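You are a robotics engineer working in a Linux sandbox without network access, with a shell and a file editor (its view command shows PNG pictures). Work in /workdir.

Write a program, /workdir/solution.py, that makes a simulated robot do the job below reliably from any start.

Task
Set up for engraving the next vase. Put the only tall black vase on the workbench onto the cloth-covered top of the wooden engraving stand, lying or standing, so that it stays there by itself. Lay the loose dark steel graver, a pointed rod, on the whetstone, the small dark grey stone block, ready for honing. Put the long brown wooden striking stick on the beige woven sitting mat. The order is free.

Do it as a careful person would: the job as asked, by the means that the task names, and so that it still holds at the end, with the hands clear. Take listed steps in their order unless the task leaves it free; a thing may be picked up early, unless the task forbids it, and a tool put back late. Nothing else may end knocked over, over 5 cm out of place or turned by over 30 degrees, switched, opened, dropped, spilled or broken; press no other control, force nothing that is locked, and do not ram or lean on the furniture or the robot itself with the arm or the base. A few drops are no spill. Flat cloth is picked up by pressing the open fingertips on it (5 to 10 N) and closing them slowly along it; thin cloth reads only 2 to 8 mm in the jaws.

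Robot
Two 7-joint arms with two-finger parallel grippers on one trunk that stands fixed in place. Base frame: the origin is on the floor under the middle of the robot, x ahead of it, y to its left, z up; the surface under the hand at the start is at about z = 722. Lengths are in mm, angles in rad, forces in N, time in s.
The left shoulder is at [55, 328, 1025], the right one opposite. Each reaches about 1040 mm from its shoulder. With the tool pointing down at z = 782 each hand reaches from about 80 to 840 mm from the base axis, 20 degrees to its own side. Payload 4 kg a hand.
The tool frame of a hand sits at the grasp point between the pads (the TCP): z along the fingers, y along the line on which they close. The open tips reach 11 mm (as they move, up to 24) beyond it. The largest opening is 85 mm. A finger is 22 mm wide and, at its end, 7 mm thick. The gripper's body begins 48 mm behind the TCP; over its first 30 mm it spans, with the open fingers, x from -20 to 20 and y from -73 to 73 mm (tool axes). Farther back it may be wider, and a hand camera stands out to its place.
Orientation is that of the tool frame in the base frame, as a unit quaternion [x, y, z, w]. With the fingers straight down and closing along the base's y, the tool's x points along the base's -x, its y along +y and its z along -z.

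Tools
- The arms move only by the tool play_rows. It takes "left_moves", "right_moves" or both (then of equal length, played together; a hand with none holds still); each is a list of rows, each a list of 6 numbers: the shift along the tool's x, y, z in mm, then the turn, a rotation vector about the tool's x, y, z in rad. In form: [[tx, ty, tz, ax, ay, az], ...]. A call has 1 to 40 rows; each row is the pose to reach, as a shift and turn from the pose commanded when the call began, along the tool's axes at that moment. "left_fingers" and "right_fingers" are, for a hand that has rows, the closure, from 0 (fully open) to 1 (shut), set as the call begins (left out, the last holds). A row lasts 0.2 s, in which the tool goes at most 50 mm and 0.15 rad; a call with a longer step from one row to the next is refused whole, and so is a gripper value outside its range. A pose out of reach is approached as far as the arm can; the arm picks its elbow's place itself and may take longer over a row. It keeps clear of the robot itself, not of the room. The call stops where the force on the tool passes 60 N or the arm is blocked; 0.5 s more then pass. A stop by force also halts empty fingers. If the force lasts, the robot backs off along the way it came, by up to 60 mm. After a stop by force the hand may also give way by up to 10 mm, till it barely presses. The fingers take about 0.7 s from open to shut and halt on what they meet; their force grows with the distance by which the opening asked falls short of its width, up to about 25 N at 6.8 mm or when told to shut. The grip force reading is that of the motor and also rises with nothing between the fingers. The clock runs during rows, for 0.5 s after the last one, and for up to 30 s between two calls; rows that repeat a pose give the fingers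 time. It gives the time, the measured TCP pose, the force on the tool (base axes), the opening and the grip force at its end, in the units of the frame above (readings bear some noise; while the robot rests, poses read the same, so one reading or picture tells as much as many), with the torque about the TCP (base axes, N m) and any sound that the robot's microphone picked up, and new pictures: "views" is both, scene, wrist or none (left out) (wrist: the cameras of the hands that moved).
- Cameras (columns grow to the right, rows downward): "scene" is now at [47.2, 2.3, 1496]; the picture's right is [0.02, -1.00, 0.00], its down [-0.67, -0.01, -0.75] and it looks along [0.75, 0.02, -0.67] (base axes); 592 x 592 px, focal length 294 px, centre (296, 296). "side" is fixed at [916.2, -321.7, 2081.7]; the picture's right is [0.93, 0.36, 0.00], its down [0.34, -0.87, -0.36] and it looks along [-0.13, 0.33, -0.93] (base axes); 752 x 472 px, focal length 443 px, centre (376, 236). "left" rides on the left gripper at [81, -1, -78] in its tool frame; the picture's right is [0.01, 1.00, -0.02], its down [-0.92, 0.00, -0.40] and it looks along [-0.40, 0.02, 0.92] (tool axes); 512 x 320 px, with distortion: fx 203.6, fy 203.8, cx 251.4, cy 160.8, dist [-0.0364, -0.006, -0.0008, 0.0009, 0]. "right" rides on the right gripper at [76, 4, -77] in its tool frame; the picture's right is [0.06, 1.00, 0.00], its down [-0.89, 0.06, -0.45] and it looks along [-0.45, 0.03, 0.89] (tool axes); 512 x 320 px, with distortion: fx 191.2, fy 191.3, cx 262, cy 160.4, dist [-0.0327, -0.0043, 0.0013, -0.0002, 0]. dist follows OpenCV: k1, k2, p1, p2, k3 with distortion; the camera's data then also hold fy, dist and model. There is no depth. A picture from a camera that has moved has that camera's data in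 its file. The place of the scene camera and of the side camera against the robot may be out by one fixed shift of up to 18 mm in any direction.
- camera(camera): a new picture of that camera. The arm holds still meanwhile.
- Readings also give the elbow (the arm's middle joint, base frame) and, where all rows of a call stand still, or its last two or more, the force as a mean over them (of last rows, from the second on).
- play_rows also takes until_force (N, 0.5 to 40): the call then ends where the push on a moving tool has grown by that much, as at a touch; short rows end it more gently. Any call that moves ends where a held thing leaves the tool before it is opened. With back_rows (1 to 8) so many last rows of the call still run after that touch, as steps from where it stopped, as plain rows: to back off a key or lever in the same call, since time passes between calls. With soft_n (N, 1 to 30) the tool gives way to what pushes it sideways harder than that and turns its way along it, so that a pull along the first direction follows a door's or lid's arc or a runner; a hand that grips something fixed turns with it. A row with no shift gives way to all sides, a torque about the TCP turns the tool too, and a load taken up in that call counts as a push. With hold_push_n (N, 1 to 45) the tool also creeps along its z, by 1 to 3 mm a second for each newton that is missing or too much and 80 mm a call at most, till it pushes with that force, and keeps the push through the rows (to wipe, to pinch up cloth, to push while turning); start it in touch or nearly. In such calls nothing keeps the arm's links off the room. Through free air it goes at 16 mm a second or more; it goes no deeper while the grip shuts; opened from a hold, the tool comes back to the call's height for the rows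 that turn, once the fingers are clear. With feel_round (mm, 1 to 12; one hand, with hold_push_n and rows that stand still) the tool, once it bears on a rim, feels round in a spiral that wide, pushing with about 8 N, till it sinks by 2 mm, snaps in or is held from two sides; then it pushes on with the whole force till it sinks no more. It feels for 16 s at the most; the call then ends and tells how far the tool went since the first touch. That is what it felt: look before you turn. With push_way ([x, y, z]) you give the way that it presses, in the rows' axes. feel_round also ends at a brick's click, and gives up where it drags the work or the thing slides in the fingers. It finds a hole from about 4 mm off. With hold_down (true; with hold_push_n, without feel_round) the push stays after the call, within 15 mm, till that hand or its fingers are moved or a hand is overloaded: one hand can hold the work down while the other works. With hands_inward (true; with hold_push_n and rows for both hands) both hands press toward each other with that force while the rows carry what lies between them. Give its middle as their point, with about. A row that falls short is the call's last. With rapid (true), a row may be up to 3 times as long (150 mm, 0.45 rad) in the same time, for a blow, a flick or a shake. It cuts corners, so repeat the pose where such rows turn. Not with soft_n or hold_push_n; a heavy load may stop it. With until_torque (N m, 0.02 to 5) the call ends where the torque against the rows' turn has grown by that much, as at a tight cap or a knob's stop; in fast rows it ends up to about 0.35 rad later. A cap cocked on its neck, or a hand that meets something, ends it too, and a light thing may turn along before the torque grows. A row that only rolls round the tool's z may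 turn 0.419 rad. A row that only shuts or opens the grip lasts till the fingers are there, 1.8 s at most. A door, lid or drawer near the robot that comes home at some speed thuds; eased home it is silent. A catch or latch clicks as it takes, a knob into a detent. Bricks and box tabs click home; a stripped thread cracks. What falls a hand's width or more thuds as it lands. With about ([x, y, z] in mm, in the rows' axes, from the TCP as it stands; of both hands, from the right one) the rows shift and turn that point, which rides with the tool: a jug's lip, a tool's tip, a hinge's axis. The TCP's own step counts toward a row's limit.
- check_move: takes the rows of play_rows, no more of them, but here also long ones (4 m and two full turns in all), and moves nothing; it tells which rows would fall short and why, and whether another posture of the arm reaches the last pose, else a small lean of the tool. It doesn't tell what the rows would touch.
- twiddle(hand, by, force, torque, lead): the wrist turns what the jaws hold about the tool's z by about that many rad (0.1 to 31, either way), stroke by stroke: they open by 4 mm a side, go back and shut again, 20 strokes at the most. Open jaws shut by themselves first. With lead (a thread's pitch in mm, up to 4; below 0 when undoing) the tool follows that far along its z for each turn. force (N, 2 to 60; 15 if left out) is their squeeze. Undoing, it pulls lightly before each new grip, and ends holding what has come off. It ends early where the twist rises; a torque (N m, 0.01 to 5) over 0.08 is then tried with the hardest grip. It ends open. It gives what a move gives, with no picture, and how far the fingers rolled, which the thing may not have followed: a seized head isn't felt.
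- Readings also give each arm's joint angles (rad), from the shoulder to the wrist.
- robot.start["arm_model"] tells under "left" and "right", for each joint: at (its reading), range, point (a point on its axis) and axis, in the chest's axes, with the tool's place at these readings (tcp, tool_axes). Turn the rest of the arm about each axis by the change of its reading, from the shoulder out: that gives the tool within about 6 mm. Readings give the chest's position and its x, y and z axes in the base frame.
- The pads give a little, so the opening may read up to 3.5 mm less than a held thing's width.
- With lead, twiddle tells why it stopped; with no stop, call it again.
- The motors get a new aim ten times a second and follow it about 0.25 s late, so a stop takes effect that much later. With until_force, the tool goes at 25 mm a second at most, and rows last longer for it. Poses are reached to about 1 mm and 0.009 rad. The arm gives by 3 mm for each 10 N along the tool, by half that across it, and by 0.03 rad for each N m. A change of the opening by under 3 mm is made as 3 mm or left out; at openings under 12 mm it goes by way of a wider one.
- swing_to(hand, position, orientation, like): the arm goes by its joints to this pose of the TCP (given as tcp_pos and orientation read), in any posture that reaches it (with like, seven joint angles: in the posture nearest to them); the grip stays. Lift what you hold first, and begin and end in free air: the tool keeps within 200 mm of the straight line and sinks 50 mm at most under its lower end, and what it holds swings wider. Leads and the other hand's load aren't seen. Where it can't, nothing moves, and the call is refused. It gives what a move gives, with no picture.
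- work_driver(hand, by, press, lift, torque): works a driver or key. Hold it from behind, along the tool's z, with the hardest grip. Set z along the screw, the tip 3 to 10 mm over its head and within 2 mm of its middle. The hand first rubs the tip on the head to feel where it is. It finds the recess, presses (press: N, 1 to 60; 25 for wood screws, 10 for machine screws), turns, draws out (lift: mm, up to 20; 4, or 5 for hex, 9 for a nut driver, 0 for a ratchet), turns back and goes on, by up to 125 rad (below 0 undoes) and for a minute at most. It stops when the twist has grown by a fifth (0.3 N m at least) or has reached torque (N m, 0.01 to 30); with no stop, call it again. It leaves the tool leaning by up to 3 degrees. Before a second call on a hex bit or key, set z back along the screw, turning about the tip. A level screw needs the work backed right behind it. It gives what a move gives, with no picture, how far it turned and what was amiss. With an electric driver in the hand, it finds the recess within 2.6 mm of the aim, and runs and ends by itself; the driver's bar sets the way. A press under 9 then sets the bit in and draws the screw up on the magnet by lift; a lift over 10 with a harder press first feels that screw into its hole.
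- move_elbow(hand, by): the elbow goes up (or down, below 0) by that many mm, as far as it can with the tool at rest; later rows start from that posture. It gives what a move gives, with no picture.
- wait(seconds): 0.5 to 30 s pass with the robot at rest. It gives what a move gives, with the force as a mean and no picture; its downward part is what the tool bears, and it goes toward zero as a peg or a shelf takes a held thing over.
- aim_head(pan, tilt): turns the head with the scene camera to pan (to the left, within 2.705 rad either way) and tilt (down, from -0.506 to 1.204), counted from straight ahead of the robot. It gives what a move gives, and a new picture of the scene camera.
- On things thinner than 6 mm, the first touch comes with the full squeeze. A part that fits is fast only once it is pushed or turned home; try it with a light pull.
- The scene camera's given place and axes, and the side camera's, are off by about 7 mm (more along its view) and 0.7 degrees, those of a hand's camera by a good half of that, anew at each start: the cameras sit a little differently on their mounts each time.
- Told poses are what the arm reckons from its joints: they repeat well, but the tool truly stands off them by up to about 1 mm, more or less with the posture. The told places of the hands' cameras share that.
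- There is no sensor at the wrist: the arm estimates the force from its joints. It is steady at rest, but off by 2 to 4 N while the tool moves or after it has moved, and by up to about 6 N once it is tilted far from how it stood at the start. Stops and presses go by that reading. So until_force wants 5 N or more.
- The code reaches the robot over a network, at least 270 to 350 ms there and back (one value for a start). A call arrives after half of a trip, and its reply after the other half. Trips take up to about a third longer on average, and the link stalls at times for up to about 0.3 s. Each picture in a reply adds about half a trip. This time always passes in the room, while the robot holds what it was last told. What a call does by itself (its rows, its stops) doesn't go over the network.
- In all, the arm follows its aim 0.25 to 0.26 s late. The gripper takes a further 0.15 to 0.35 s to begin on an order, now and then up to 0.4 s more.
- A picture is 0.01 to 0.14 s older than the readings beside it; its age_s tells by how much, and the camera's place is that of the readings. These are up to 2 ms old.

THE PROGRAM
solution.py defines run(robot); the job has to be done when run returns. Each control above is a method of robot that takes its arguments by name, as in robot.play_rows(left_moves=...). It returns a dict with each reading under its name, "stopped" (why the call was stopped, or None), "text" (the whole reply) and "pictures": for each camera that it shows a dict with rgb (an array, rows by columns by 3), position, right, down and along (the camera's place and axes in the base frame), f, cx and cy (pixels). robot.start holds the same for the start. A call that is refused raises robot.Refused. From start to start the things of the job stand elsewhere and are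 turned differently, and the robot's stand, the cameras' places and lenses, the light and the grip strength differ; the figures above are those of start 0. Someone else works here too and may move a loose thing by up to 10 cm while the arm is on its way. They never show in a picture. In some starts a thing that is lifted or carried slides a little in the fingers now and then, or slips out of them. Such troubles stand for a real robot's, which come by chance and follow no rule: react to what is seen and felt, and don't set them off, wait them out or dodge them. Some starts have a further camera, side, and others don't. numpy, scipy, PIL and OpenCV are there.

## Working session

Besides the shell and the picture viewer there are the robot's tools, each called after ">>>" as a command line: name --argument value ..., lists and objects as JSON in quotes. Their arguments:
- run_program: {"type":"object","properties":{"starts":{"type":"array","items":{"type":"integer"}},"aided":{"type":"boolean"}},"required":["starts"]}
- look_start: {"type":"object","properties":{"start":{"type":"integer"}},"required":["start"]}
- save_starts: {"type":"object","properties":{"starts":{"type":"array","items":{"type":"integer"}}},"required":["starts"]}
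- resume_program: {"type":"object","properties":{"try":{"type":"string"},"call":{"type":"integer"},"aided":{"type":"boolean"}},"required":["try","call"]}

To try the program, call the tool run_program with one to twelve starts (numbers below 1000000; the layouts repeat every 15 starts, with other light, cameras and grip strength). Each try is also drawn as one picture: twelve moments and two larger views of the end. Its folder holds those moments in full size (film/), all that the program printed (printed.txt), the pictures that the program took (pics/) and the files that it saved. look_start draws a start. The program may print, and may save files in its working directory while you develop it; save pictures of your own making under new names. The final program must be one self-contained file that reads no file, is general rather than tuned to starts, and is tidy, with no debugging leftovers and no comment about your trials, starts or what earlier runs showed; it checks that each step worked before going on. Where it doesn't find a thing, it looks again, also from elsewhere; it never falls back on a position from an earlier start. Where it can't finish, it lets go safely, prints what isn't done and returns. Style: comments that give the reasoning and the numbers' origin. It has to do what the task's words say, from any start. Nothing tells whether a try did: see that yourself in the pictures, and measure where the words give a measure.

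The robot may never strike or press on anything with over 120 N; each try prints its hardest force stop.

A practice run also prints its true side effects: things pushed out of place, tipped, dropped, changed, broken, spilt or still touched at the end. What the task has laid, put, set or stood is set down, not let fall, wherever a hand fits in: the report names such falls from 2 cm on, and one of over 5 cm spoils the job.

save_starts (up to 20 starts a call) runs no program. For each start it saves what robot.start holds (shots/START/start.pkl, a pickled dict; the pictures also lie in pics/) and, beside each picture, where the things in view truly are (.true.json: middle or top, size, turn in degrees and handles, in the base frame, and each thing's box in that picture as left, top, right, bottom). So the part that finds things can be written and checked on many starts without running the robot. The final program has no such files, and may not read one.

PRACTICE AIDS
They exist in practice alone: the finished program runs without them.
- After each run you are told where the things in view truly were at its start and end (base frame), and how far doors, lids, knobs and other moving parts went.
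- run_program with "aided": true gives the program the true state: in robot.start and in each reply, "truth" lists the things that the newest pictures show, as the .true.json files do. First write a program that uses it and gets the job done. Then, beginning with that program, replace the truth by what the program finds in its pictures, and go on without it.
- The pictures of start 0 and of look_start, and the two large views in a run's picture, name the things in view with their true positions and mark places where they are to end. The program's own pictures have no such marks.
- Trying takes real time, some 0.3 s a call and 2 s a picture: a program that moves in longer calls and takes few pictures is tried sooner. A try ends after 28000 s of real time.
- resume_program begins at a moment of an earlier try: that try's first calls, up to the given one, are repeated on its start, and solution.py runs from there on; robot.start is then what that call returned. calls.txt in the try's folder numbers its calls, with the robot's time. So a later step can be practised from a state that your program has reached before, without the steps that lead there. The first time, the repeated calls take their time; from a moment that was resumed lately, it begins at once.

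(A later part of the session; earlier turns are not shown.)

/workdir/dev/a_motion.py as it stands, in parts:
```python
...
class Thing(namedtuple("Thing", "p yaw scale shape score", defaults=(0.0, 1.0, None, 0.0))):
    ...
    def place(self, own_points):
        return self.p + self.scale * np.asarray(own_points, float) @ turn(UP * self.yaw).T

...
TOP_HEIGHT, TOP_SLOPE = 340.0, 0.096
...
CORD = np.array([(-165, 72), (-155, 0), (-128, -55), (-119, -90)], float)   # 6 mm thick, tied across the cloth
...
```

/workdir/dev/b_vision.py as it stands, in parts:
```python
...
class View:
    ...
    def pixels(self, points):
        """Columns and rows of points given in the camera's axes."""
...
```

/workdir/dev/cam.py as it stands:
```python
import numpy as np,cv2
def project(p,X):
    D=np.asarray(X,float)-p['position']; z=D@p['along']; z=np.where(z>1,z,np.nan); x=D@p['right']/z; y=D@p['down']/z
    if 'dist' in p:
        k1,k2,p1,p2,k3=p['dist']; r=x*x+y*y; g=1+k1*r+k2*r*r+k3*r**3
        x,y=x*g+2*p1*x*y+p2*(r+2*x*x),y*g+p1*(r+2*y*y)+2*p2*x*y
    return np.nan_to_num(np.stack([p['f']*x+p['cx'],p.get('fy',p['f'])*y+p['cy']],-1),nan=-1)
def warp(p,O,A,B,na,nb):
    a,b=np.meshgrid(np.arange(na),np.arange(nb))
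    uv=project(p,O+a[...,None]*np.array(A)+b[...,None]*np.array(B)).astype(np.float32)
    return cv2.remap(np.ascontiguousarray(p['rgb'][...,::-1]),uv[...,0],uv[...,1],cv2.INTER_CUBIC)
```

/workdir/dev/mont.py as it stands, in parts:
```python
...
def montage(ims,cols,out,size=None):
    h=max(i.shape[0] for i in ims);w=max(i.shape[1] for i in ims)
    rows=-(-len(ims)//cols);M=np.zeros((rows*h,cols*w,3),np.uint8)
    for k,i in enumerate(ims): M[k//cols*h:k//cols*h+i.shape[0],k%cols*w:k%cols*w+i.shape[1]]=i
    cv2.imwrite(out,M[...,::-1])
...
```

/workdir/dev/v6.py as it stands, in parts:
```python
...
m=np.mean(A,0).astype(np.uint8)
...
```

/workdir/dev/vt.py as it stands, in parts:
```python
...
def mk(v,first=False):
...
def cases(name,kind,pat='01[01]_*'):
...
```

```bash
cd /workdir && sed -n 1,420p dev/c_job.py
```

```text
# ---------------------------------------------------------------- planning

# An arm, the posture to begin in, the legs from there, and what kind of action they make.
Plan = namedtuple("Plan", "arm posture legs kind", defaults=("carry",))

CARRY = 60.0            # carrying height: low, in case of a slip, yet over the 35 mm of small things
ARMS = ("right", "left")
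STICK_WEIGHT = 2.3      # 330 cm3 of hardwood
# From how far the shoulder can lift these things; farther off they are first slid in to there.
STICK_REACH, VASE_REACH = 880.0, 850.0


def first(candidates):
    return next((candidate for candidate in candidates if candidate), None)


def checked(arm, legs, margin, kind="carry"):
    posture = arm.plan(legs, margin)
    return None if posture is None else Plan(arm, posture, legs, kind)


def finger_depth(R, opening):
    """How far the fingers' lowest corner lies under the TCP."""
    return -TIP * R[2, 2] + FINGER * abs(R[2, 0]) + (opening / 2 + 7) * abs(R[2, 1])


def towed(stick, x, pull):
    """Where the stick ends when its point x slides by `pull`: it swings in behind like a trailer."""
    lever, yaw = x - STICK_BALANCE, stick.yaw
    for _ in range(10):   # 75 mm is its radius of gyration, about its length over the root of 12
        yaw += pull @ way(yaw + np.pi / 2) / 10 * lever / (lever ** 2 + 75 ** 2)
    return stick._replace(p=stick.place([x, 0, 0]) + pull - way(yaw) * x * stick.scale, yaw=yaw)


class Planner:
    """Chooses arms, grips and ways for the things as last seen. It moves nothing."""

    def __init__(self, room, arms):
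        self.room, self.arms, self.things = room, arms, room.things
        self.vase_weight = 11.5   # a hollow brass vase of this size, on the heavy side, until weighed

    def nearest_arms(self, point):
        return sorted(self.arms, key=lambda arm: level_distance(arm.shoulder, point))

    def view(self, point, distances):
        """A pose from which a hand's camera looks down on a point."""
        def plans():
            for distance, arm, pitch, skew in itertools.product(
                    distances, self.nearest_arms(point), (0.75, 0.55, 1.0, 0.35, 1.3), (0, 0.3, -0.3)):
                # The camera sits 80 mm above and behind the TCP. A point 0.2 rad under the line
                # of the fingers shows in the free upper half of its picture.
                heading = arm.heading(point) + skew
                R, sight = pointing(heading, pitch), pointing(heading, pitch + 0.2)[:, 2]
                yield checked(arm, [Leg(Pose(point - sight * distance - R @ [80, 0, -78], R))], 45)
        return first(plans())

    def bench(self):
        """The way down to the near half of the mat, which the stand does not overhang."""
        def plans():
            for x, y in itertools.product((-50, -80), (0, 80, -80)):
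                spot = self.things["mat"].place([x, y, 0]) + UP * TIP
                for arm in self.nearest_arms(spot):
                    pose = Pose(spot, pointing(arm.heading(spot), np.pi / 2))
                    yield checked(arm, [Leg(pose.raised(100), 0), Leg(pose.raised(30), 0), Leg(pose, 0)], 25)
        return first(plans())

    # ---- the vase

    def vase_holds(self, arm, foot, sliding=False):
        """Legs that take the neck of a vase standing on `foot` from the side, and lift it."""
        lean = self.room.lean(foot)
        for skew in (0, 0.35, -0.35, 0.7, -0.7, 1.0, -1.0):
            # With the neck 5 mm beyond the TCP it is on the pads, and the crown clears the camera.
            grip = Pose(foot + lean @ UP * NECK * self.things["vase"].scale,
                        lean @ pointing(arm.heading(foot) + skew, 0)).backed(5)
            held = Leg(grip, 45, to_tool(grip, vase_balls(foot, lean @ UP)), self.vase_weight,
                       ["vase", "stone", "stick", "stand"])
            slid = held._replace(pose=grip.shifted(arm.drawn_in(foot, VASE_REACH)), weight=0) if sliding else held
            legs = [Leg(grip.backed(120), ignore=["vase"]), Leg(grip, ignore=["vase"]),
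                    slid, held._replace(pose=slid.pose.raised(CARRY))]
            if arm.plan(legs, 15) is not None:
                yield legs

    def vase_carry(self, arm, foot, target, sliding=False):
        ends = list(itertools.islice(self.vase_holds(arm, target), 2))
        starts = itertools.islice(self.vase_holds(arm, foot, sliding), 2 if ends else 0)
        for (start, grip, slid, lift), (away, _, down, above) in itertools.product(starts, ends):
            high = lift._replace(pose=lift.pose.raised(above.pose.p[2] - lift.pose.p[2]), ignore=["vase"])
            plan = checked(arm, [start, grip, slid, lift, high, above._replace(ignore=["vase"]), down, away], 15)
            if plan:
                return plan
        return None

    def vase(self, vase):
        """Onto the stand; where no arm bears the vase at both ends, onto the mat for a new grip."""
        stand, mat, giver = self.things["stand"], self.things["mat"], self.nearest_arms(vase.p)[0]
        # The top has a shallow groove along its middle, in which the foot would rock. The flats
        # on either side of it, behind the cord, carry it well.
        targets = [top_point(stand, x, y) for y in (50, -56) for x in (-65, -85)]
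        stops = [mat.place([x, y, MAT_THICKNESS]) for x in (-50, 0, 50) for y in range(-180, 181, 60)]
        stops = [stop for stop in stops if level_distance(stop, vase.p) > 50]
        stops.sort(key=lambda stop: level_distance(stop, vase.p))

        def plans():
            for target in targets:
                yield from (self.vase_carry(arm, vase.p, target) for arm in self.nearest_arms(target))
            for target in targets:
                taker = self.nearest_arms(target)[0]
                if first(self.vase_holds(taker, target)) and first(self.vase_holds(giver, vase.p, sliding=True)):
                    yield from (self.vase_carry(giver, vase.p, stop, sliding=True) for stop in stops
                                if self.vase_carry(taker, stop, target))
        return first(plans())

    # ---- the stick

    def stick_grips(self, stick, offsets):
        """Grips across the stick, at these distances along it, the squarest and steepest first."""
        xs = np.linspace(*stick.shape[[0, -1], 0], 70)
        back = stick.place(np.column_stack([xs, 0 * xs, 1.1 * stick.section(xs)[1]]))
        choices = itertools.product(enumerate(offsets), np.radians([90, 75, 60, 50, 42, 36, 31, 26, 21, 17]),
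                                    (0, 0.12, -0.12), (0, 0.12, -0.12), (0, np.pi))
        for (_, offset), pitch, lean, skew, sense in sorted(
                choices, key=lambda c: 0.3 * c[0][0] - np.sin(c[1]) + 3 * abs(c[2]) + 4 * abs(c[3])):
            heading = stick.yaw + sense + skew
            R = turn(way(heading) * lean) @ pointing(heading, pitch)
            grip = Pose(stick.place([offset, 0, 0]) + UP * (finger_depth(R, 75) + 5), R)
            if all(arm.spare_reach(grip) < 4 for arm in self.arms):
                continue
            # A flat hand must not come down on the part of the stick that lies under its palm.
            x, y, z = ((back - grip.p) @ R).T
            if not ((z < -46) & (x > -21) | (z < -78) & (np.hypot(x, y) < 40)).any():
                yield grip

    @staticmethod
    def stick_legs(arm, stick, grip, lift, stops=()):
        """In to a grip and up; then by way of the stops, down at the last of them and away."""
        held = Leg(grip, 40, to_tool(grip, rod_balls(stick)), STICK_WEIGHT, ["stick"])
        slid = grip.shifted(arm.drawn_in(grip.p, STICK_REACH)).raised(3)
        legs = [Leg(grip.backed(55).raised(50), 75), Leg(grip, 75, ignore=["stick"]),
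                held._replace(pose=slid, weight=0)]
        poses = [slid.raised(lift)] + [grip.carried(stick, stop).raised(lift) for stop in stops]
        legs += [held._replace(pose=pose) for pose in poses]
        if stops:
            end = poses[-1].raised(-lift)
            legs += [held._replace(pose=end), Leg(end.backed(50).raised(50), ignore=["stick"])]
        # Beyond the first stop there is no need to pass anything closely.
        return legs[:5] + [leg._replace(margin=28) for leg in legs[5:]]

    def stick_carry(self, stick, margin):
        """Takes the stick near its balance point and lays it along the mat."""
        mat = self.things["mat"]
        # First out from beside the stand, then across in front of it.
        out = mat.place([-5, min(mat.own(stick.p)[1], -200), 0])
        takes = ((arm, grip) for grip in self.stick_grips(stick, STICK_BALANCE + np.array([0, -20, 20, -40, 40]))
                 for arm in self.nearest_arms(grip.p) if checked(arm, self.stick_legs(arm, stick, grip, CARRY), margin))
        for arm, grip in itertools.islice(takes, 5):
            # The mat is 260 mm deep: turned by up to 0.6 rad the stick still lies wholly on it.
            for skew, y, sense, part in itertools.product((0, 0.3, -0.3, 0.6, -0.6), (0, -60, 60), (1, -1), (0.5, 0, 1)):
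                laid = Thing(mat.place([-20, y, MAT_THICKNESS]), mat.yaw + sense * np.pi / 2 + skew)
                spin = wrap(laid.yaw - stick.yaw)
                if abs(spin) < 2.2:
                    via = Thing(out, stick.yaw + part * spin)
                    plan = checked(arm, self.stick_legs(arm, stick, grip, CARRY, [via, laid]), margin)
                    if plan:
                        return plan
        return None

    def stick_draw(self, stick, margin):
        """Takes a far stick by whatever part can be gripped and draws it nearer, end on."""
        offsets = sorted(range(-132, 133, 22), key=lambda x: abs(x - STICK_BALANCE))
        takes = ((arm, grip) for grip in self.stick_grips(stick, offsets)
                 for arm in self.nearest_arms(grip.p) if checked(arm, self.stick_legs(arm, stick, grip, 12), margin))
        for arm, grip in itertools.islice(takes, 5):
            # At 880 mm from the shoulder the hand can come down on the stick at 60 degrees.
            for reach, aside, part in itertools.product((880, 920), (0, 0.05, -0.05, 0.1, -0.1), (1, 0.5, 0)):
                heading = arm.heading(stick.p) + aside
                drawn = stick._replace(p=arm.shoulder * [1, 1, 0] + way(heading) * reach + UP * stick.p[2],
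                                       yaw=stick.yaw + part * wrap(heading - stick.yaw, np.pi))
                if self.room.clearance(rod_balls(drawn), ("stick", *ARMS)) > 70:
                    plan = checked(arm, self.stick_legs(arm, stick, grip, 12, [drawn]), margin, "draw")
                    if plan:
                        return plan
        return None

    def stick_ease(self, stick):
        """The reach and room to spare for a good grip on the stick; 40 mm are plenty."""
        middle = stick.place([STICK_BALANCE, 0, STICK[0, 2]])
        grips = [Pose(middle, pointing(stick.yaw + sense, 0.75)) for sense in (0, np.pi)]
        return max(min(40, max(arm.spare_reach(grip) for arm in self.arms),
                       self.room.clearance(to_base(grip, hand_balls(75)), ("stick", *ARMS))) for grip in grips)

    def stick_pulls(self, stick, lengths):
        """Pulls (arm, place along the stick, shift) that leave it easier to grip, the best first."""
        found, ease = [], self.stick_ease(stick)
        for arm, x, aside, length in itertools.product(
                self.arms, (-112, -80, -45, 20, 50, 80, 112), (0, 0.45, -0.45, 0.9, -0.9), lengths):
            pull = -way(arm.heading(stick.place([x, 0, 0])) + aside) * length
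            after = towed(stick, x, pull)
            body = rod_balls(after)
            # Sliding, the stick would shove the mat and the scraps beside it: it stays behind them.
            if (self.things["mat"].own(body[:, :3])[:, 0].min() > MAT[0, 0] + 70
                    and self.room.clearance(body, ("stick", *ARMS)) > 15):
                gain = self.stick_ease(after) - ease - 0.05 * length - 10 * abs(aside)
                if gain > 3:
                    found.append((gain, arm, x, pull))
        return [pull[1:] for pull in sorted(found, key=lambda pull: -pull[0])]

    def stick_rake(self, stick, across, margin):
        """Lays the shut fingertips on the stick, `across` half widths past its middle, and pulls."""
        hooked = across > 1
        far_side = -np.sign(stick.own(self.nearest_arms(stick.p)[0].shoulder)[1])
        for arm, x, pull in self.stick_pulls(stick, (50, 100, 150, 200) if hooked else (55,)):
            # A hook takes the edge that lies behind it; at too flat an angle it would slide along.
            sideways = unit(pull) @ way(stick.yaw + np.pi / 2)
            if hooked and abs(sideways) < 0.45:
                continue
            half, height = stick.section(x)
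            spot = stick.place([x, (-np.sign(sideways) if hooked else far_side) * half * across, height])
            for skew, pitch in itertools.product((0, 0.3, -0.3, 0.6, -0.6), np.radians([55, 45, 36, 29, 23, 17])):
                R = pointing(arm.heading(spot) + skew, pitch)
                on = Pose(spot - R @ [-FINGER, 0, TIP], R)
                poses = on.raised(18), on.raised(-4), on.shifted(pull), on.shifted(pull).raised(70)
                legs = [Leg(on.backed(40).raised(50), 0)] + [Leg(pose, 0, ignore=["stick"]) for pose in poses]
                plan = checked(arm, legs, margin, "rake")
                if plan:
                    return plan
        return None

    def stick(self, stick):
        """The surest way there is to get the stick to the mat, or at least nearer."""
        def plans():
            for margin in (28, 10):
                yield self.stick_carry(stick, margin)
                yield self.stick_draw(stick, margin)
                yield self.stick_rake(stick, 1.6, margin)
            for across in (0.8, 0.4, 0.0, -0.3, -0.6):
                yield self.stick_rake(stick, across, 10)
        return first(plans())

    # ---- the graver

    def graver_layings(self, graver, grip):
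        """Legs that lay the graver along the stone, its balance point on the stone's middle."""
        stone = self.things["stone"]
        for skew in (0, 0.25, -0.25):
            for yaw in sorted(stone.yaw + skew + np.array([0, np.pi]), key=lambda yaw: abs(wrap(yaw - graver.yaw))):
                middle = stone.place([0, 0, STONE[0, 2]]) - way(yaw) * GRAVER_BALANCE
                end = grip.carried(graver, Thing(middle, yaw))
                yield [Leg(end.raised(CARRY), 10), Leg(end, 10, ignore=["stone"]),
                       Leg(end.raised(80), 35, ignore=["stone"])]

    def graver(self, graver):
        for pitch, arm, sense in itertools.product(
                np.radians([90, 78, 102, 65, 115]), self.nearest_arms(self.things["stone"].p), (0, np.pi)):
            R = pointing(graver.yaw + sense, pitch)
            grip = Pose(graver.place([GRAVER_BALANCE, 0, 0]) + UP * (finger_depth(R, 0) + 1), R)
            legs = [Leg(grip.raised(70), 45), Leg(grip, 45, ignore=["stone"]),
                    Leg(grip.raised(CARRY + STONE[0, 2]), 10, ignore=["stone"])]
            plan = first(checked(arm, legs + laying, 10) for laying in self.graver_layings(graver, grip))
            if plan:
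                return plan
        return None


# ---------------------------------------------------------------- the job

ROUNDS = 8              # of looking and acting, for each of the three jobs


class Job:
    def __init__(self, robot):
        self.room = Room()
        self.things = self.room.things
        self.arms = [Arm(robot, side, self.room) for side in ARMS]
        head = robot.start["pictures"]["scene"]["position"]
        self.room.put("head", np.vstack([balls(chain((0, 0, 900), (0, 0, head[2])), 45.0), balls(head, 70.0)]))
        self.eyes = Eyes(robot, self.room, self.arms)
        self.planner = Planner(self.room, self.arms)
        self.way_out = None       # the arm that is among the things, and the leg that takes it out
        self.trail = []           # the poses that the thing in its jaws has come by

    # ---- looking

    def park(self):
        for arm in sorted(self.arms, key=lambda arm: -arm.pose.p[0]):
            arm.park()

    def survey(self, *names):
        self.park()
        view = self.eyes.view("scene")
        for name in names:
            thing = self.eyes.find(name, view)
            if thing is None:
                raise Trouble(f"the {name} was not found")
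            self.room.note(name, thing)

    def look(self, arm, name, held=None):
        """Measures a thing anew with a hand's camera."""
        thing = self.eyes.find(name, self.eyes.view(arm.side, held), near=self.things[name])
        if thing is None:
            raise Trouble(f"the {arm.side} hand's camera does not show the {name}")
        return self.room.note(name, thing)

    def look_from_above(self, name, point):
        plan = self.planner.view(point, (330, 420, 520))
        if plan is None:
            raise Trouble(f"no hand gets a close view of the {name}")
        self.begin(plan)
        return self.look(plan.arm, name)

    # ---- moving among the things

    def begin(self, plan):
        """Brings the plan's arm to its first pose, with the other one out of the way."""
        for arm in self.arms:
            if arm is not plan.arm:
                arm.park()
        plan.arm.travel(plan.posture)
        plan.arm.spread(plan.legs[0].opening)

    def approach(self, name, planner):
        """Goes to just before a thing and looks at it, till it is where the plan takes it to be."""
        plan = planner(self.things[name])
        for _ in range(5):
            if plan is None:
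                raise Trouble(f"no arm can get at the {name}")
            self.begin(plan)
            arm, expected = plan.arm, self.things[name]
            seen = self.look(arm, name)
            plan = planner(seen)
            if (plan and plan.arm is arm and level_distance(expected.p, seen.p) < 35
                    and arm.pose.gap(plan.legs[0].pose)[0] < 70):
                self.begin(plan)
                return plan
        raise Trouble(f"the {name} is not seen in the same place twice")

    def go_in(self, plan, name, goal, steps):
        """Closes in on a thing in steps, and makes sure before each that it is still there."""
        arm, start, planned = plan.arm, plan.legs[0], self.things[name]
        self.way_out = (arm, start)
        for step in range(1, steps + 1):
            if arm.feel(start.pose.towards(goal, step / steps), 8, speed=25) and arm.pose.gap(goal)[0] > 14:
                raise Trouble(f"the hand met something on its way to the {name}")
            if level_distance(self.look(arm, name).p, planned.p) > 16:
                raise Trouble(f"the {name} is no longer where it was")
            self.room.note(name, planned)

    def grip(self, arm, widths):
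        arm.fingers(0)
        if not widths[0] <= arm.opening <= widths[1]:
            raise Trouble(f"the jaws closed to {arm.opening:.0f} mm")

    def carry(self, arm, poses, speed):
        for pose in poses:
            self.trail.append(arm.pose)
            arm.move(pose, speed)
            if not arm.holding:
                raise Trouble("the thing slipped out of the fingers")

    def set_down(self, arm, pose, force, away):
        """Lowers what is held, from just above its place, until it bears; then lets it go."""
        if not arm.feel(pose.raised(-12), force):
            raise Trouble("nothing was felt under the thing")
        self.trail, self.way_out = [], (arm, away)
        self.leave()

    def leave(self):
        arm, away = self.way_out
        if arm.holding:   # a little at first, so that the thing settles while the pads still guard it
            arm.fingers(arm.opening + 7)
        arm.spread(away.opening)
        arm.move(away.pose, 50)
        self.way_out = None

    def recover(self):
        """Puts what is still held back where it came from, and takes the hand out."""
        if self.way_out is None:
            return
        arm, start = self.way_out
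        while len(self.trail) > 1 and arm.holding:
            arm.move(self.trail.pop(), 60)
        if self.trail and arm.holding:
            arm.feel(self.trail[0].raised(-10), 8, speed=20)
        elif self.trail:
            self.way_out = (arm, start._replace(pose=arm.pose.raised(40).backed(40), opening=0))
        self.trail = []
        self.leave()

    # ---- the steps

    def touch_bench(self):
        """Finds the bench's height with the shut fingertips."""
        self.survey("mat", "stand", "vase")
        plan = self.planner.bench()
        if plan is None:
            raise Trouble("no arm reaches the mat")
        self.begin(plan)
        arm, (high, low, level) = plan.arm, plan.legs
        self.way_out = (arm, high)
        arm.move(low.pose)
        if not arm.feel(level.pose.raised(-25), 6):
            raise Trouble("the bench was not felt")
        self.room.bench = arm.pose.p[2] - TIP - MAT_THICKNESS
        self.leave()
        self.survey("mat", "stand", "vase", "stick", "stone")
        self.look_from_above("stand", top_point(self.things["stand"], -50))
        return True

    def vase_round(self):
        self.survey("vase")
        if self.room.on_stand(self.things["vase"].p):
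            return True
        plan = self.approach("vase", self.planner.vase)
        arm, (_, grip, slid, _, high, above, down, away) = plan.arm, plan.legs
        # The vase tips at a push of 1 N, far less than the arm feels, and falls once its neck has
        # been pushed by 85 mm. Steps of 40 mm cannot do that.
        self.go_in(plan, "vase", grip.pose, 3)
        self.grip(arm, NECK_WIDTHS)
```

```bash
cd /workdir && sed -n 420,520p dev/c_job.py; echo ------; sed -n 222,245p dev/a_motion.py; echo ------; cat dev/z_log.py; echo -----; cat dev/vt.py; echo ----; cat dev/b_stub.py; cat dev/fake.py; cat dev/lg.sh; cat dev/mont.py
```

```text
        self.grip(arm, NECK_WIDTHS)
        empty = arm.load
        self.carry(arm, [grip.pose.raised(8), slid.pose.raised(15)], 20)
        arm.rest(0.5)
        weight = arm.load - empty
        print("weight", weight, arm.opening)
        if weight > self.planner.vase_weight + 0.5:
            self.planner.vase_weight = weight + 0.5
            raise Trouble(f"the vase weighs {weight:.0f} N, more than planned for")
        self.carry(arm, [high.pose, above.pose, down.pose.raised(30)], 100)
        self.set_down(arm, down.pose, 9, away)
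        self.room.put("vase", to_base(down.pose, down.held))
        return False

    def rake(self, plan):
        arm, (start, above, on, end, away) = plan.arm, plan.legs
        self.go_in(plan, "stick", above.pose, 1)
        # Either the tips come to bear on the stick, or they wedge it nearer and sink behind it.
        bearing_on = arm.feel(on.pose.raised(10 - STICK[0, 2]), 5, speed=10)
        press = dict(hold_push_n=10, push_way=(-UP @ arm.pose.R).tolist()) if bearing_on else {}
        # The whole 8 s of a call: the press follows only slowly if the stick rolls under the tips.
        pull = (end.pose.p - on.pose.p) * [1, 1, 0]
        stopped = arm.play(arm.rows(arm.pose.shifted(pull), 1, eased=False), **press)
        self.way_out = (arm, away._replace(pose=arm.pose.raised(70).backed(50)))
        if stopped:
            raise Trouble(f"raking the stick stopped: {stopped}")
        arm.move(arm.pose.raised(40).backed(15), 40)
        self.leave()

    def stick_round(self):
        self.survey("mat", "stick")
        stick, mat = self.things["stick"], self.things["mat"]
        ends = mat.own(stick.place(stick.shape[[0, -1]] * [1, 0, 0]))
        if (np.abs(ends[:, :2]) < np.abs(MAT).min(axis=0)).all():
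            return True
        self.look_from_above("stick", stick.p)
        for _ in range(5):
            plan = self.approach("stick", self.planner.stick)
            print('stick plan', plan.arm.side, plan.kind, self.things['stick'].own(plan.legs[2].pose.p).round())
            if plan.kind == "rake":
                self.rake(plan)
            else:
                _, grip, *legs, down, away = plan.legs
                self.go_in(plan, "stick", grip.pose, 1)
                self.grip(plan.arm, STICK_WIDTHS)
                self.carry(plan.arm, [leg.pose for leg in legs], 100)
                self.set_down(plan.arm, down.pose, 7, away)
                self.room.put("stick", to_base(down.pose, down.held))
            if plan.kind == "carry":
                break
            self.look(plan.arm, "stick")
        return False

    def graver_round(self):
        self.survey("stone", "graver")
        graver, stone = self.things["graver"], self.things["stone"]
        balance = stone.own(graver.place([GRAVER_BALANCE, 0, 0]))
        if (np.abs(balance[:2]) < np.abs(STONE[0, :2])).all():
            return True
        self.look_from_above("stone", stone.p)
        plan = self.approach("graver", self.planner.graver)
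        arm, (_, grip, high, above, down, away) = plan.arm, plan.legs
        graver = self.things["graver"]
        self.go_in(plan, "graver", grip.pose.raised(15), 1)
        # The rod is only 11 mm thick: feel for the bench, and close just clear of it.
        if not arm.feel(grip.pose.raised(-10), 6, speed=10):
            raise Trouble("the bench was not felt beside the graver")
        arm.move(arm.pose.raised(3))
        self.grip(arm, GRAVER_WIDTHS)
        self.carry(arm, [high.pose, above.pose], 120)
        self.look(arm, "stone", held=to_tool(grip.pose, rod_balls(graver)))
        layings = sorted(self.planner.graver_layings(graver, grip.pose),
                         key=lambda legs: legs[0].pose.gap(arm.pose)[1] > 1.6)
        laying = first(legs for legs in layings if arm.rehearse(arm.joints, legs, 5))
        if laying is None:
            raise Trouble("the stone is out of this hand's reach")
        above, down, away = laying
        self.carry(arm, [above.pose, down.pose.raised(15)], 100)
        self.set_down(arm, down.pose, 5, away)
        self.look(arm, "graver")
        return False

    # ---- all of it

    def run(self):
        for step in (self.touch_bench, self.vase_round, self.stick_round, self.graver_round):
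            for _ in range(5):
                try:
                    self.recover()
                    if step():
                        break
                except Trouble as trouble:
                    print("TROUBLE", trouble)
        self.recover()
        self.park()


def run(robot):
    Job(robot).run()
------
        return foot[2] > self.bench + TOP_HEIGHT / 2

    def lean(self, foot):
        """The turn from upright of a vase that stands here: on the stand it leans with the top."""
        return turn(-TOP_SLOPE * way(self.things["stand"].yaw + np.pi / 2)) if self.on_stand(foot) else np.eye(3)

    def put(self, name, body):
        if body is None or not len(body):
            self.bodies.pop(name, None)
        else:
            self.bodies[name] = (cKDTree(body[:, :3]), body[:, 3])

    def clearance(self, body, ignore=()):
        least = np.inf
        for name, (tree, radii) in self.bodies.items():
            if name not in ignore:
                distance, nearest = tree.query(body[:, :3])
                least = min(least, (distance - radii[nearest] - body[:, 3]).min())
        return least


# ---------------------------------------------------------------- an arm

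# One straight piece of a planned motion: where it ends, the jaws' opening, the body held (in
------


import pickle,time,traceback
TRUTH={};SHOTS=[];LOG=[]
def true_thing(name,T):
    if name=='stand':
        t=T['stand top'];return Thing(np.array(t['top'])-UP*338,np.radians(t['yaw']+90))
    if name=='mat':
        c=np.array(T['sitting mat']['own_corners']);d=c[2]-c[1]+c[3]-c[0]
        return Thing(np.r_[T['sitting mat']['centre'][:2],c[0,2]-2],bearing(c[3]-c[2])-np.pi/2+0.008)
    t=T[{'vase':'plain vase','stick':'striking stick','graver':'graver','stone':'whetstone'}[name]];c=np.array(t['centre'])
    if name=='vase':
        if c[2]>1150: return Thing(c-turn(-TOP_SLOPE*way(np.radians(T['stand top']['yaw']+180)))@UP*202)
        return Thing(c-UP*202)
    return Thing(np.r_[c[:2],t['foot_top_z'][0]],np.radians(t['yaw'])+(np.pi if name=='stick' else 0),t['size'][0]/{'stick':272,'graver':125,'stone':96}[name],{'stick':STICK_ON_EDGE if 45<t['tilt']<135 else STICK,'graver':GRAVER,'stone':STONE}[name])
class Spy:
    def __init__(s,r):
        s.r=r;s.start=r.start;s.Refused=r.Refused;s.n=0;s.take(r.start)
    def take(s,rep):
        for t in rep.get('truth') or []:
            k='stand top' if 'top' in t else t['name']
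            o=TRUTH.get(k)
            if o and k in('plain vase','striking stick','graver','whetstone','sitting mat') and np.linalg.norm(np.subtract(o['centre'],t['centre']))>3: LOG.append(f"   truth {k} {t['centre']} yaw {t.get('yaw')} tilt {t.get('tilt')}")
            TRUTH[k]=t
    def __getattr__(s,n):
        def f(**k):
            rep=getattr(s.r,n)(**k);s.n+=1
            h=k.get('hand') or ('left' if 'left_moves' in k else 'right' if 'right_moves' in k else None)
            if h: LOG.append(f"{s.n} t={rep['t']} {n} {h} {({a:b for a,b in k.items() if a.endswith('fingers') or a in('until_force','hold_push_n')})} p={rep[h+'_tcp_pos']} F={rep[h+'_ft_force']} w={rep[h+'_gripper_width']} q={rep[h+'_joint angles']} {rep['stopped'] or ''} {[l for l in rep['text'].splitlines() if 'sound' in l or 'heard' in l or 'short' in l] or ''}")
            else: LOG.append(f"{s.n} {n} {k}")
            s.take(rep);return rep
        return f
_run=run;_print=print
def print(*a): _print(*a);LOG.append('## '+' '.join(map(str,a)))
def run(robot):
    t=time.process_time()
    try: _run(Spy(robot))
    except Exception: print(traceback.format_exc())
    print('cpu %.0f'%(time.process_time()-t))
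    pickle.dump(SHOTS,open('shots.pkl','wb'));open('log.txt','w').write('\n'.join(LOG)+'\n')
-----
# offline vision test
import sys,glob,pickle,time,types,json,os
sys.path.insert(0,'/workdir/dev')
for f in ('a_motion','b_vision','c_job','z_log'): exec(compile(open(f'/workdir/dev/{f}.py').read(),f,'exec'))
print=_print
from mont import montage
np.set_printoptions(precision=2,suppress=True,linewidth=200)
if 'hand_cover' not in globals():
  def hand_cover(opening):
    b=hand_balls(opening)
    return np.vstack([np.linspace(b[i],b[i+2],5) for i in range(6)]+[np.linspace(b[6],b[7],4)])
def mk(v,first=False):
    room=Room();room.bench=v['bench'];T=v['truth']
    for n in('stand','mat','vase','stick','stone','graver'): room.note(n,true_thing(n,T))
    bodies={}
    for side,(pose,q,op,body) in v['arms'].items():
        bodies[side]=to_base(Pose(*pose),hand_cover(op)) if side==v['camera'] else body
        if side==v['camera'] and v['held'] is not None: bodies['held']=to_base(Pose(*pose),v['held'])
    for n in('stand','vase','stick','stone'):
        tree,r=room.bodies[n];bodies[n]=balls(tree.data,r+15)
    view=View(v['pic'],bodies)
    if 'cal' in v: view.eye=view.eye+v['arms'][v['camera']][0][1]@v['cal']
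    E=Eyes(None,room,[])
    if v['camera']=='scene': view.eye+=(room.things['mat'].p-E.find('mat',view).p)*[1,1,0]
    return room,view,E
def draw(view,room,name,t,im,k,col):
    g=[g for g in GUISES[name] if g.shape is t.shape][0]
    R=(room.lean(t.p) if name=='vase' else np.eye(3))@turn(UP*t.yaw)
    for rim,_ in g.cues:
        P=rim(np.float32((view.eye-t.p)@R/t.scale)[None])[0][0]*t.scale@R.T+t.p
        for u,w in zip(*view.pixels((P-view.eye)@view.axes.T)): cv2.circle(im,(int((u+.5)*k),int((w+.5)*k)),1,col,-1)
def crop(v,view,room,name,ts,size=380,truth=True):
    t=room.things[name];c=(ts[0] if ts else t).p+UP*{'vase':300 if v['camera']!='scene' else 200,'stand':330}.get(name,0)
    cc=(c-view.eye)@view.axes.T;u,w=view.pixels(cc);ext={'vase':420,'stand':500,'mat':650,'stick':400,'stone':250,'graver':250}[name]*view.focal[0]/cc[2]
    if v['camera']!='scene': ext=min(ext,320)
    k=size/ext;rgb=v['pic']['rgb'].copy();h=view.hidden((name,'stand','stick') if name in('vase','stand') else (name,));rgb[h,2]=np.minimum(rgb[h,2],205)+50
    im=cv2.resize(rgb,None,fx=k,fy=k,interpolation=cv2.INTER_CUBIC)
    if truth: draw(view,room,name,t,im,k,(0,255,0))
    for x in ts: draw(view,room,name,x,im,k,(255,0,0))
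    return cv2.getRectSubPix(im,(size,size),(float(u*k),float(w*k)))
def err(name,t,tr):
    d=tr.own(t.p)*tr.scale
    return d,np.degrees(wrap(t.yaw-tr.yaw,np.pi if name in('stone','mat') else 2*np.pi))*(name!='vase')
def cases(name,kind,pat='01[01]_*'):
    for r in sorted(glob.glob('/workdir/runs/'+pat)):
        S=pickle.load(open(r+'/shots.pkl','rb'))
        if not os.path.exists(r+'/cal.pkl'):
            cal={};best={}
            for k,v in enumerate(S):
                c=v['camera']
                if c=='scene': continue
                if v['arms'][c][2]>84:
                    d,sc=View(v['pic'],{}).misplacement(Pose(*v['arms'][c][0]));cal['all',k]=(c,d,sc)
                    if sc>best.get(c,(0,0))[1]: best[c]=(d,sc)
                if c in best: cal[k]=best[c][0]
            pickle.dump(cal,open(r+'/cal.pkl','wb'))
        cal=pickle.load(open(r+'/cal.pkl','rb'))
        for k,v in enumerate(S):
            if k in cal: v['cal']=cal[k]
            if name in v['asked'] and (v['camera']=='scene')==(kind=='head'): yield os.path.basename(r),k,v
if __name__=='__main__':
    exec(os.environ.get('X',''))
    name,kind=sys.argv[1:3];every=int(sys.argv[3]) if len(sys.argv)>3 else 1;ims=[];ALL=[];TOL=float(os.environ.get('TOL',8 if kind=='wrist' else 45));LOW=float(os.environ.get('LOW',.45));rng=np.random.default_rng(0)
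    for i,(r,k,v) in enumerate(cases(name,kind)):
        if i%every: continue
        room,view,E=mk(v);tr=room.things[name];t0=time.time()
        found=[E.find(name,view,None if kind=='head' else tr._replace(p=tr.p+rng.normal(0,15,3)*[1,1,0]),-1)]
        t=max(found,key=lambda t:t.score);d,a=err(name,t,tr)
        t1=time.time()-t0;fs=0
        if 1:
            b=vase_balls(t.p,room.lean(t.p)@UP) if name=='vase' else stand_balls(t) if name=='stand' else balls(t.place([[x,y,0] for x in range(-130,131,20) for y in range(-270,271,20)]),15) if name=='mat' else rod_balls(t);view.bodies['true']=b+[0,0,0,10];f=E.find(name,view,None if kind=='head' else tr,-1);fs=f.score;del view.bodies['true']
            if fs>t.score-float(os.environ.get('GAP',.15)): print('  close false',r,k,'%.2f %.2f'%(t.score,fs),room.things['mat'].own(f.p).round());ims.append(crop(v,view,room,name,[f]))
        ALL.append([*d[:2],a,100*(t.scale/tr.scale-1),t.score,fs,t1]);bad=np.hypot(*d[:2])>TOL or abs(a)>6 or t.score<LOW
        if not bad: continue
        print(r[-7:],k,'d',d.round(),'yaw %.0f sc %.2f/%.2f'%(a,t.scale,tr.scale),np.array([x.score for x in found]),'%.1fs'%(time.time()-t0))
        im=crop(v,view,room,name,[t]);cv2.putText(im,f'{r[-7:]} {k}',(3,14),0,.5,(255,255,0));ims.append(im)
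    print(name,kind,len(ALL),'dx dy yaw scale% score false time');print(np.percentile(ALL,[0,10,50,90,100],axis=0))
    if ims: montage(ims[:20],5,'/tmp/m.png')
----


class Eyes:
    def __init__(s,robot,room,arms): s.robot,s.room,s.arms=robot,room,arms
    def view(s,camera,held=None):
        rep=s.robot.camera(camera=camera)
        v=dict(camera=camera,pic=rep['pictures'][camera],held=held,truth=dict(TRUTH),bench=s.room.bench,asked=[],arms={a.side:(tuple(a.pose),a.joints,a.opening,a.body(a.joints,a.opening)) for a in s.arms})
        SHOTS.append(v);return v
    def find(s,name,view,near=None):
        view['asked'].append(name);view['near']=None if near is None else tuple(near)
        return true_thing(name,TRUTH)
# offline planner test with truth
import sys,pickle,time,types,json
sys.path.insert(0,'/workdir/dev')
from summ import truth
for f in ('a_motion','b_stub','c_job','z_log'): exec(open(f'/workdir/dev/{f}.py').read())
np.set_printoptions(precision=2,suppress=True,linewidth=200)
def setup(s):
    st=pickle.load(open(f'/workdir/shots/{s}/start.pkl','rb'));J=Job(types.SimpleNamespace(start=st))
    T={('stand top' if 'top' in t else t['name']):t for t in truth(s)}
    J.room.bench=T['graver']['foot_top_z'][0]
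    for n in ('stand','mat','vase','stick','stone','graver'): J.room.note(n,true_thing(n,T))
    for a in J.arms:
        h=1.15*a.outward;pose=Pose(a.shoulder+way(h)*340+UP*130,pointing(h,np.pi/2));q=next(a.postures(pose));a.route(q)
        a.reading=dict(st);a.reading[a.side+'_joint angles']=q;J.room.put(a.side,a.body(q,85))
    return J
def desc(p):
    if not p: return 'NONE'
    g=p.legs[1].pose
    try: n=len(p.arm.route(p.posture))
    except Trouble: n='NOROUTE'
    return f"{p.arm.side} {p.kind} pitch {np.degrees(np.arcsin(-g.R[2,2])):.0f} end {p.legs[-2].pose.p.round()} route {n}"
if __name__=='__main__':
  for s in range(15):
    J=setup(s);o=[]
    for name,pl in(('vase',J.planner.vase),('stick',J.planner.stick),('graver',J.planner.graver)):
        t=time.time();p=pl(J.things[name]);o.append(f'{name}: {desc(p)} {time.time()-t:.1f}s')
        if name=='vase': J.room.note('vase',Thing(top_point(J.things['stand'],-65,50)))
    print(s,' | '.join(o))
#!/bin/bash
# compact log: lg.sh run [from [to]]
awk -v a=${2:-0} -v b=${3:-9999} '/^[0-9]+ /{n=$1} n>=a && n<=b' /workdir/runs/$1/log.txt | grep -E '^[0-9]+ |truth|^##' | grep -v -E "swing_to.*\]  $" | sed -E "s/ q=\[([^,]*), ([^,]*), [^,]*, ([^,]*),[^]]*\]/ el=\3/; s/play_rows //; s/stopped in row ([0-9]+) \([a-z]+ hand\): the force on the tool changed.*/TOUCH r\1/; s/\{'(left|right)_fingers': ([0-9.]{1,4})[0-9]*\}/f\2/; s/\{\} //; s/camera \{'camera': '([a-z]+)'\}/cam \1/; s/'until_force': /uf/; s/, / /g" | cut -c1-200
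import sys,pickle,cv2,numpy as np
def montage(ims,cols,out,size=None):
    h=max(i.shape[0] for i in ims);w=max(i.shape[1] for i in ims)
    rows=-(-len(ims)//cols);M=np.zeros((rows*h,cols*w,3),np.uint8)
    for k,i in enumerate(ims): M[k//cols*h:k//cols*h+i.shape[0],k%cols*w:k%cols*w+i.shape[1]]=i
    cv2.imwrite(out,M[...,::-1])
if __name__=='__main__':
    S=pickle.load(open(f'/workdir/runs/{sys.argv[1]}/shots.pkl','rb'));ims=[]
    for k,v in enumerate(S):
        print(k,v['camera'],v['asked'],round(v['pic']['f']),np.round(v['pic']['position']))
        if v['camera']!='scene':
            i=v['pic']['rgb'].copy();cv2.putText(i,f"{k} {v['asked']}",(4,310),0,0.5,(255,255,0),1);ims.append(i)
    montage(ims,4,'/tmp/m.png')
```

```bash
cd /workdir && sed -n 244,262p dev/a_motion.py; export OMP_NUM_THREADS=1; (X='GUISES["stand"]=[GUISES["stand"][0]._replace(cues=GUISES["stand"][0].cues[:1])]' LOW=0.6 timeout 500 python3 dev/vt.py stand wrist)
```

```text
# One straight piece of a planned motion: where it ends, the jaws' opening, the body held (in
# tool axes) and its weight, the names of the things that the hand is meant to touch, and the
# clearance that it needs even in a plan that is tight elsewhere.
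Leg = namedtuple("Leg", "pose opening held weight ignore margin", defaults=(FULL_OPENING, None, 0.0, (), 0.0))


class Arm:
    """One arm: its kinematic model, planning on that model, and the calls that move it."""

    # Link masses (kg) of a 7-joint arm of this size, with gripper, and where they sit along
    # the upper arm (0 to 1), the forearm (1 to 2) and the hand (2 to 3).
    MASSES = np.array([1.16, 1.16, 0.93, 0.68, 0.68, 0.5, 1.0])
    MASS_PLACES = np.array([0.24, 0.78, 1.24, 1.87, 2.15, 2.44, 2.70])
    # The shoulder of such an arm cannot rise against more than 33 N m. The stretched arm alone
    # takes 31 of these, so it is this that limits the reach with something in the hand.
    SHOULDER_LIMIT = 32.5

    def __init__(self, robot, side, room):
start21 2 d [17.  5.  0.] yaw -0 sc 1.00/1.00 [0.49] 0.1s
start24 2 d [8. 1. 1.] yaw 0 sc 1.00/1.00 [0.73] 0.1s
stand wrist 18 dx dy yaw scale% score false time
[[-6.84 -2.7  -1.11  0.    0.49  0.22  0.05]
 [-5.06 -1.73 -0.91  0.    0.62  0.25  0.05]
 [ 1.33  0.93 -0.22  0.    0.71  0.27  0.05]
 [ 7.21  3.1   0.29  0.    0.74  0.33  0.05]
 [17.31  4.59  0.7   0.    0.76  0.46  0.07]]
```

View /tmp/m.png

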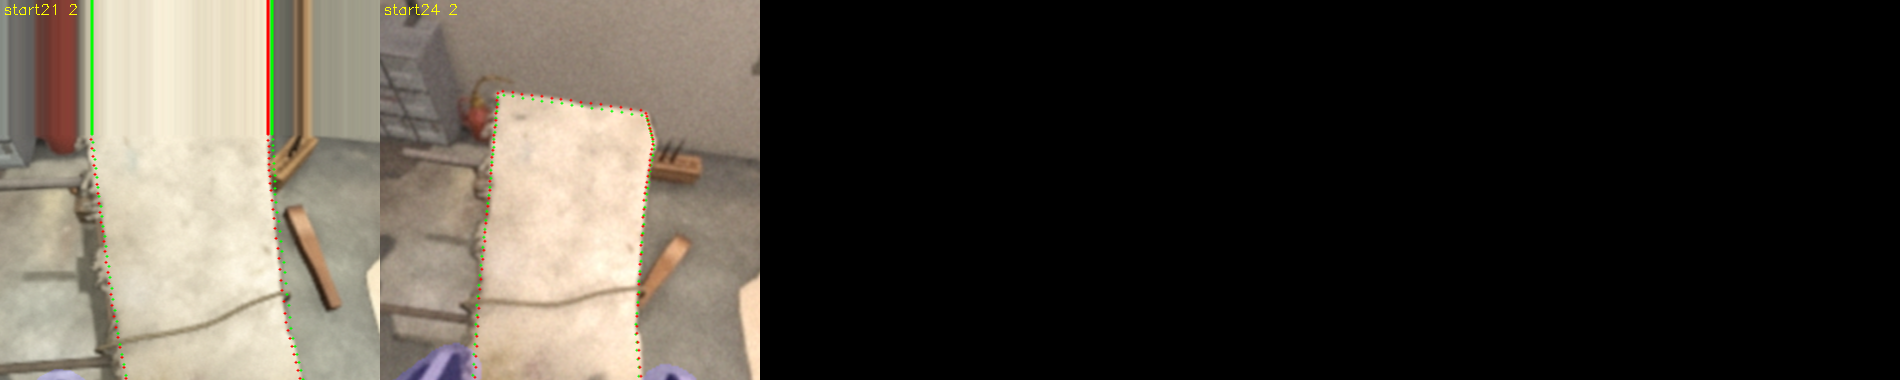

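```bash
cd /workdir && cat dev/v6.py; cat > dev/v7.py <<'E'
from vt import *
ims=[]
for r,k,v in cases('stand','wrist'):
    room,view,E=mk(v);st=room.things['stand']
    xs,ys=np.meshgrid(np.arange(170,-310,-1.),np.arange(150,-150,-1.),indexing='ij')
    P=st.place(np.stack([xs,ys,TOP_HEIGHT+TOP_SLOPE*xs],-1).reshape(-1,3)).reshape(*xs.shape,3)
    im=cv2.remap(v['pic']['rgb'],*view.pixels((P-view.eye)@view.axes.T),cv2.INTER_CUBIC)
    for x,y in((-65,50),(-65,-56)): cv2.circle(im,(150-y,170-x),45,(255,0,0),1)
    for x,y in CORD: cv2.circle(im,(int(150-y),int(170-x)),2,(0,0,255),-1)
    cv2.putText(im,r[-7:],(3,14),0,.5,(255,255,0));ims.append(im)
montage(ims,6,'/tmp/m.png')
E
cd dev && timeout 300 python3 v7.py
```

```text
import sys;sys.path.insert(0,'/workdir/dev')
from vt import *
from cam import warp
def cp(v):
    p=dict(v['pic']);p['cx']-=.5;p['cy']-=.5;p['position']=np.array(p['position'])+v['arms'][v['camera']][0][1]@v['cal'];return p
A=[]
for r,k,v in cases('stand','wrist'):
    t=true_thing('stand',v['truth']);O=top_point(t,-330,160)
    A.append(warp(cp(v),O,(top_point(t,-329,160)-O)*.5,(top_point(t,-330,159)-O)*.5,1020,640)[...,::-1].copy())
    print(r,round(v['bench']-v['truth']['graver']['foot_top_z'][0],1),end='; ')
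m=np.mean(A,0).astype(np.uint8)
for x in range(-320,180,20):
    for y in range(-140,160,20): cv2.circle(m,((x+330)*2,(160-y)*2),1+(x%100==0 and y%100==0)*2,(255,0,0),-1)
cv2.polylines(m,[np.int32((CLOTH*[1,-1]+[330,160])*2)],True,(0,255,0))
s=[cv2.resize(a,(340,213),interpolation=cv2.INTER_AREA) for a in A]
b=cv2.imread('/tmp/m_stick.png')[...,::-1]
montage([np.vstack([np.hstack([m[:639],np.vstack(s[:3]),np.vstack(s[3:6])]),cv2.resize(b,(1700,680))])],1,'/tmp/m.png')
```

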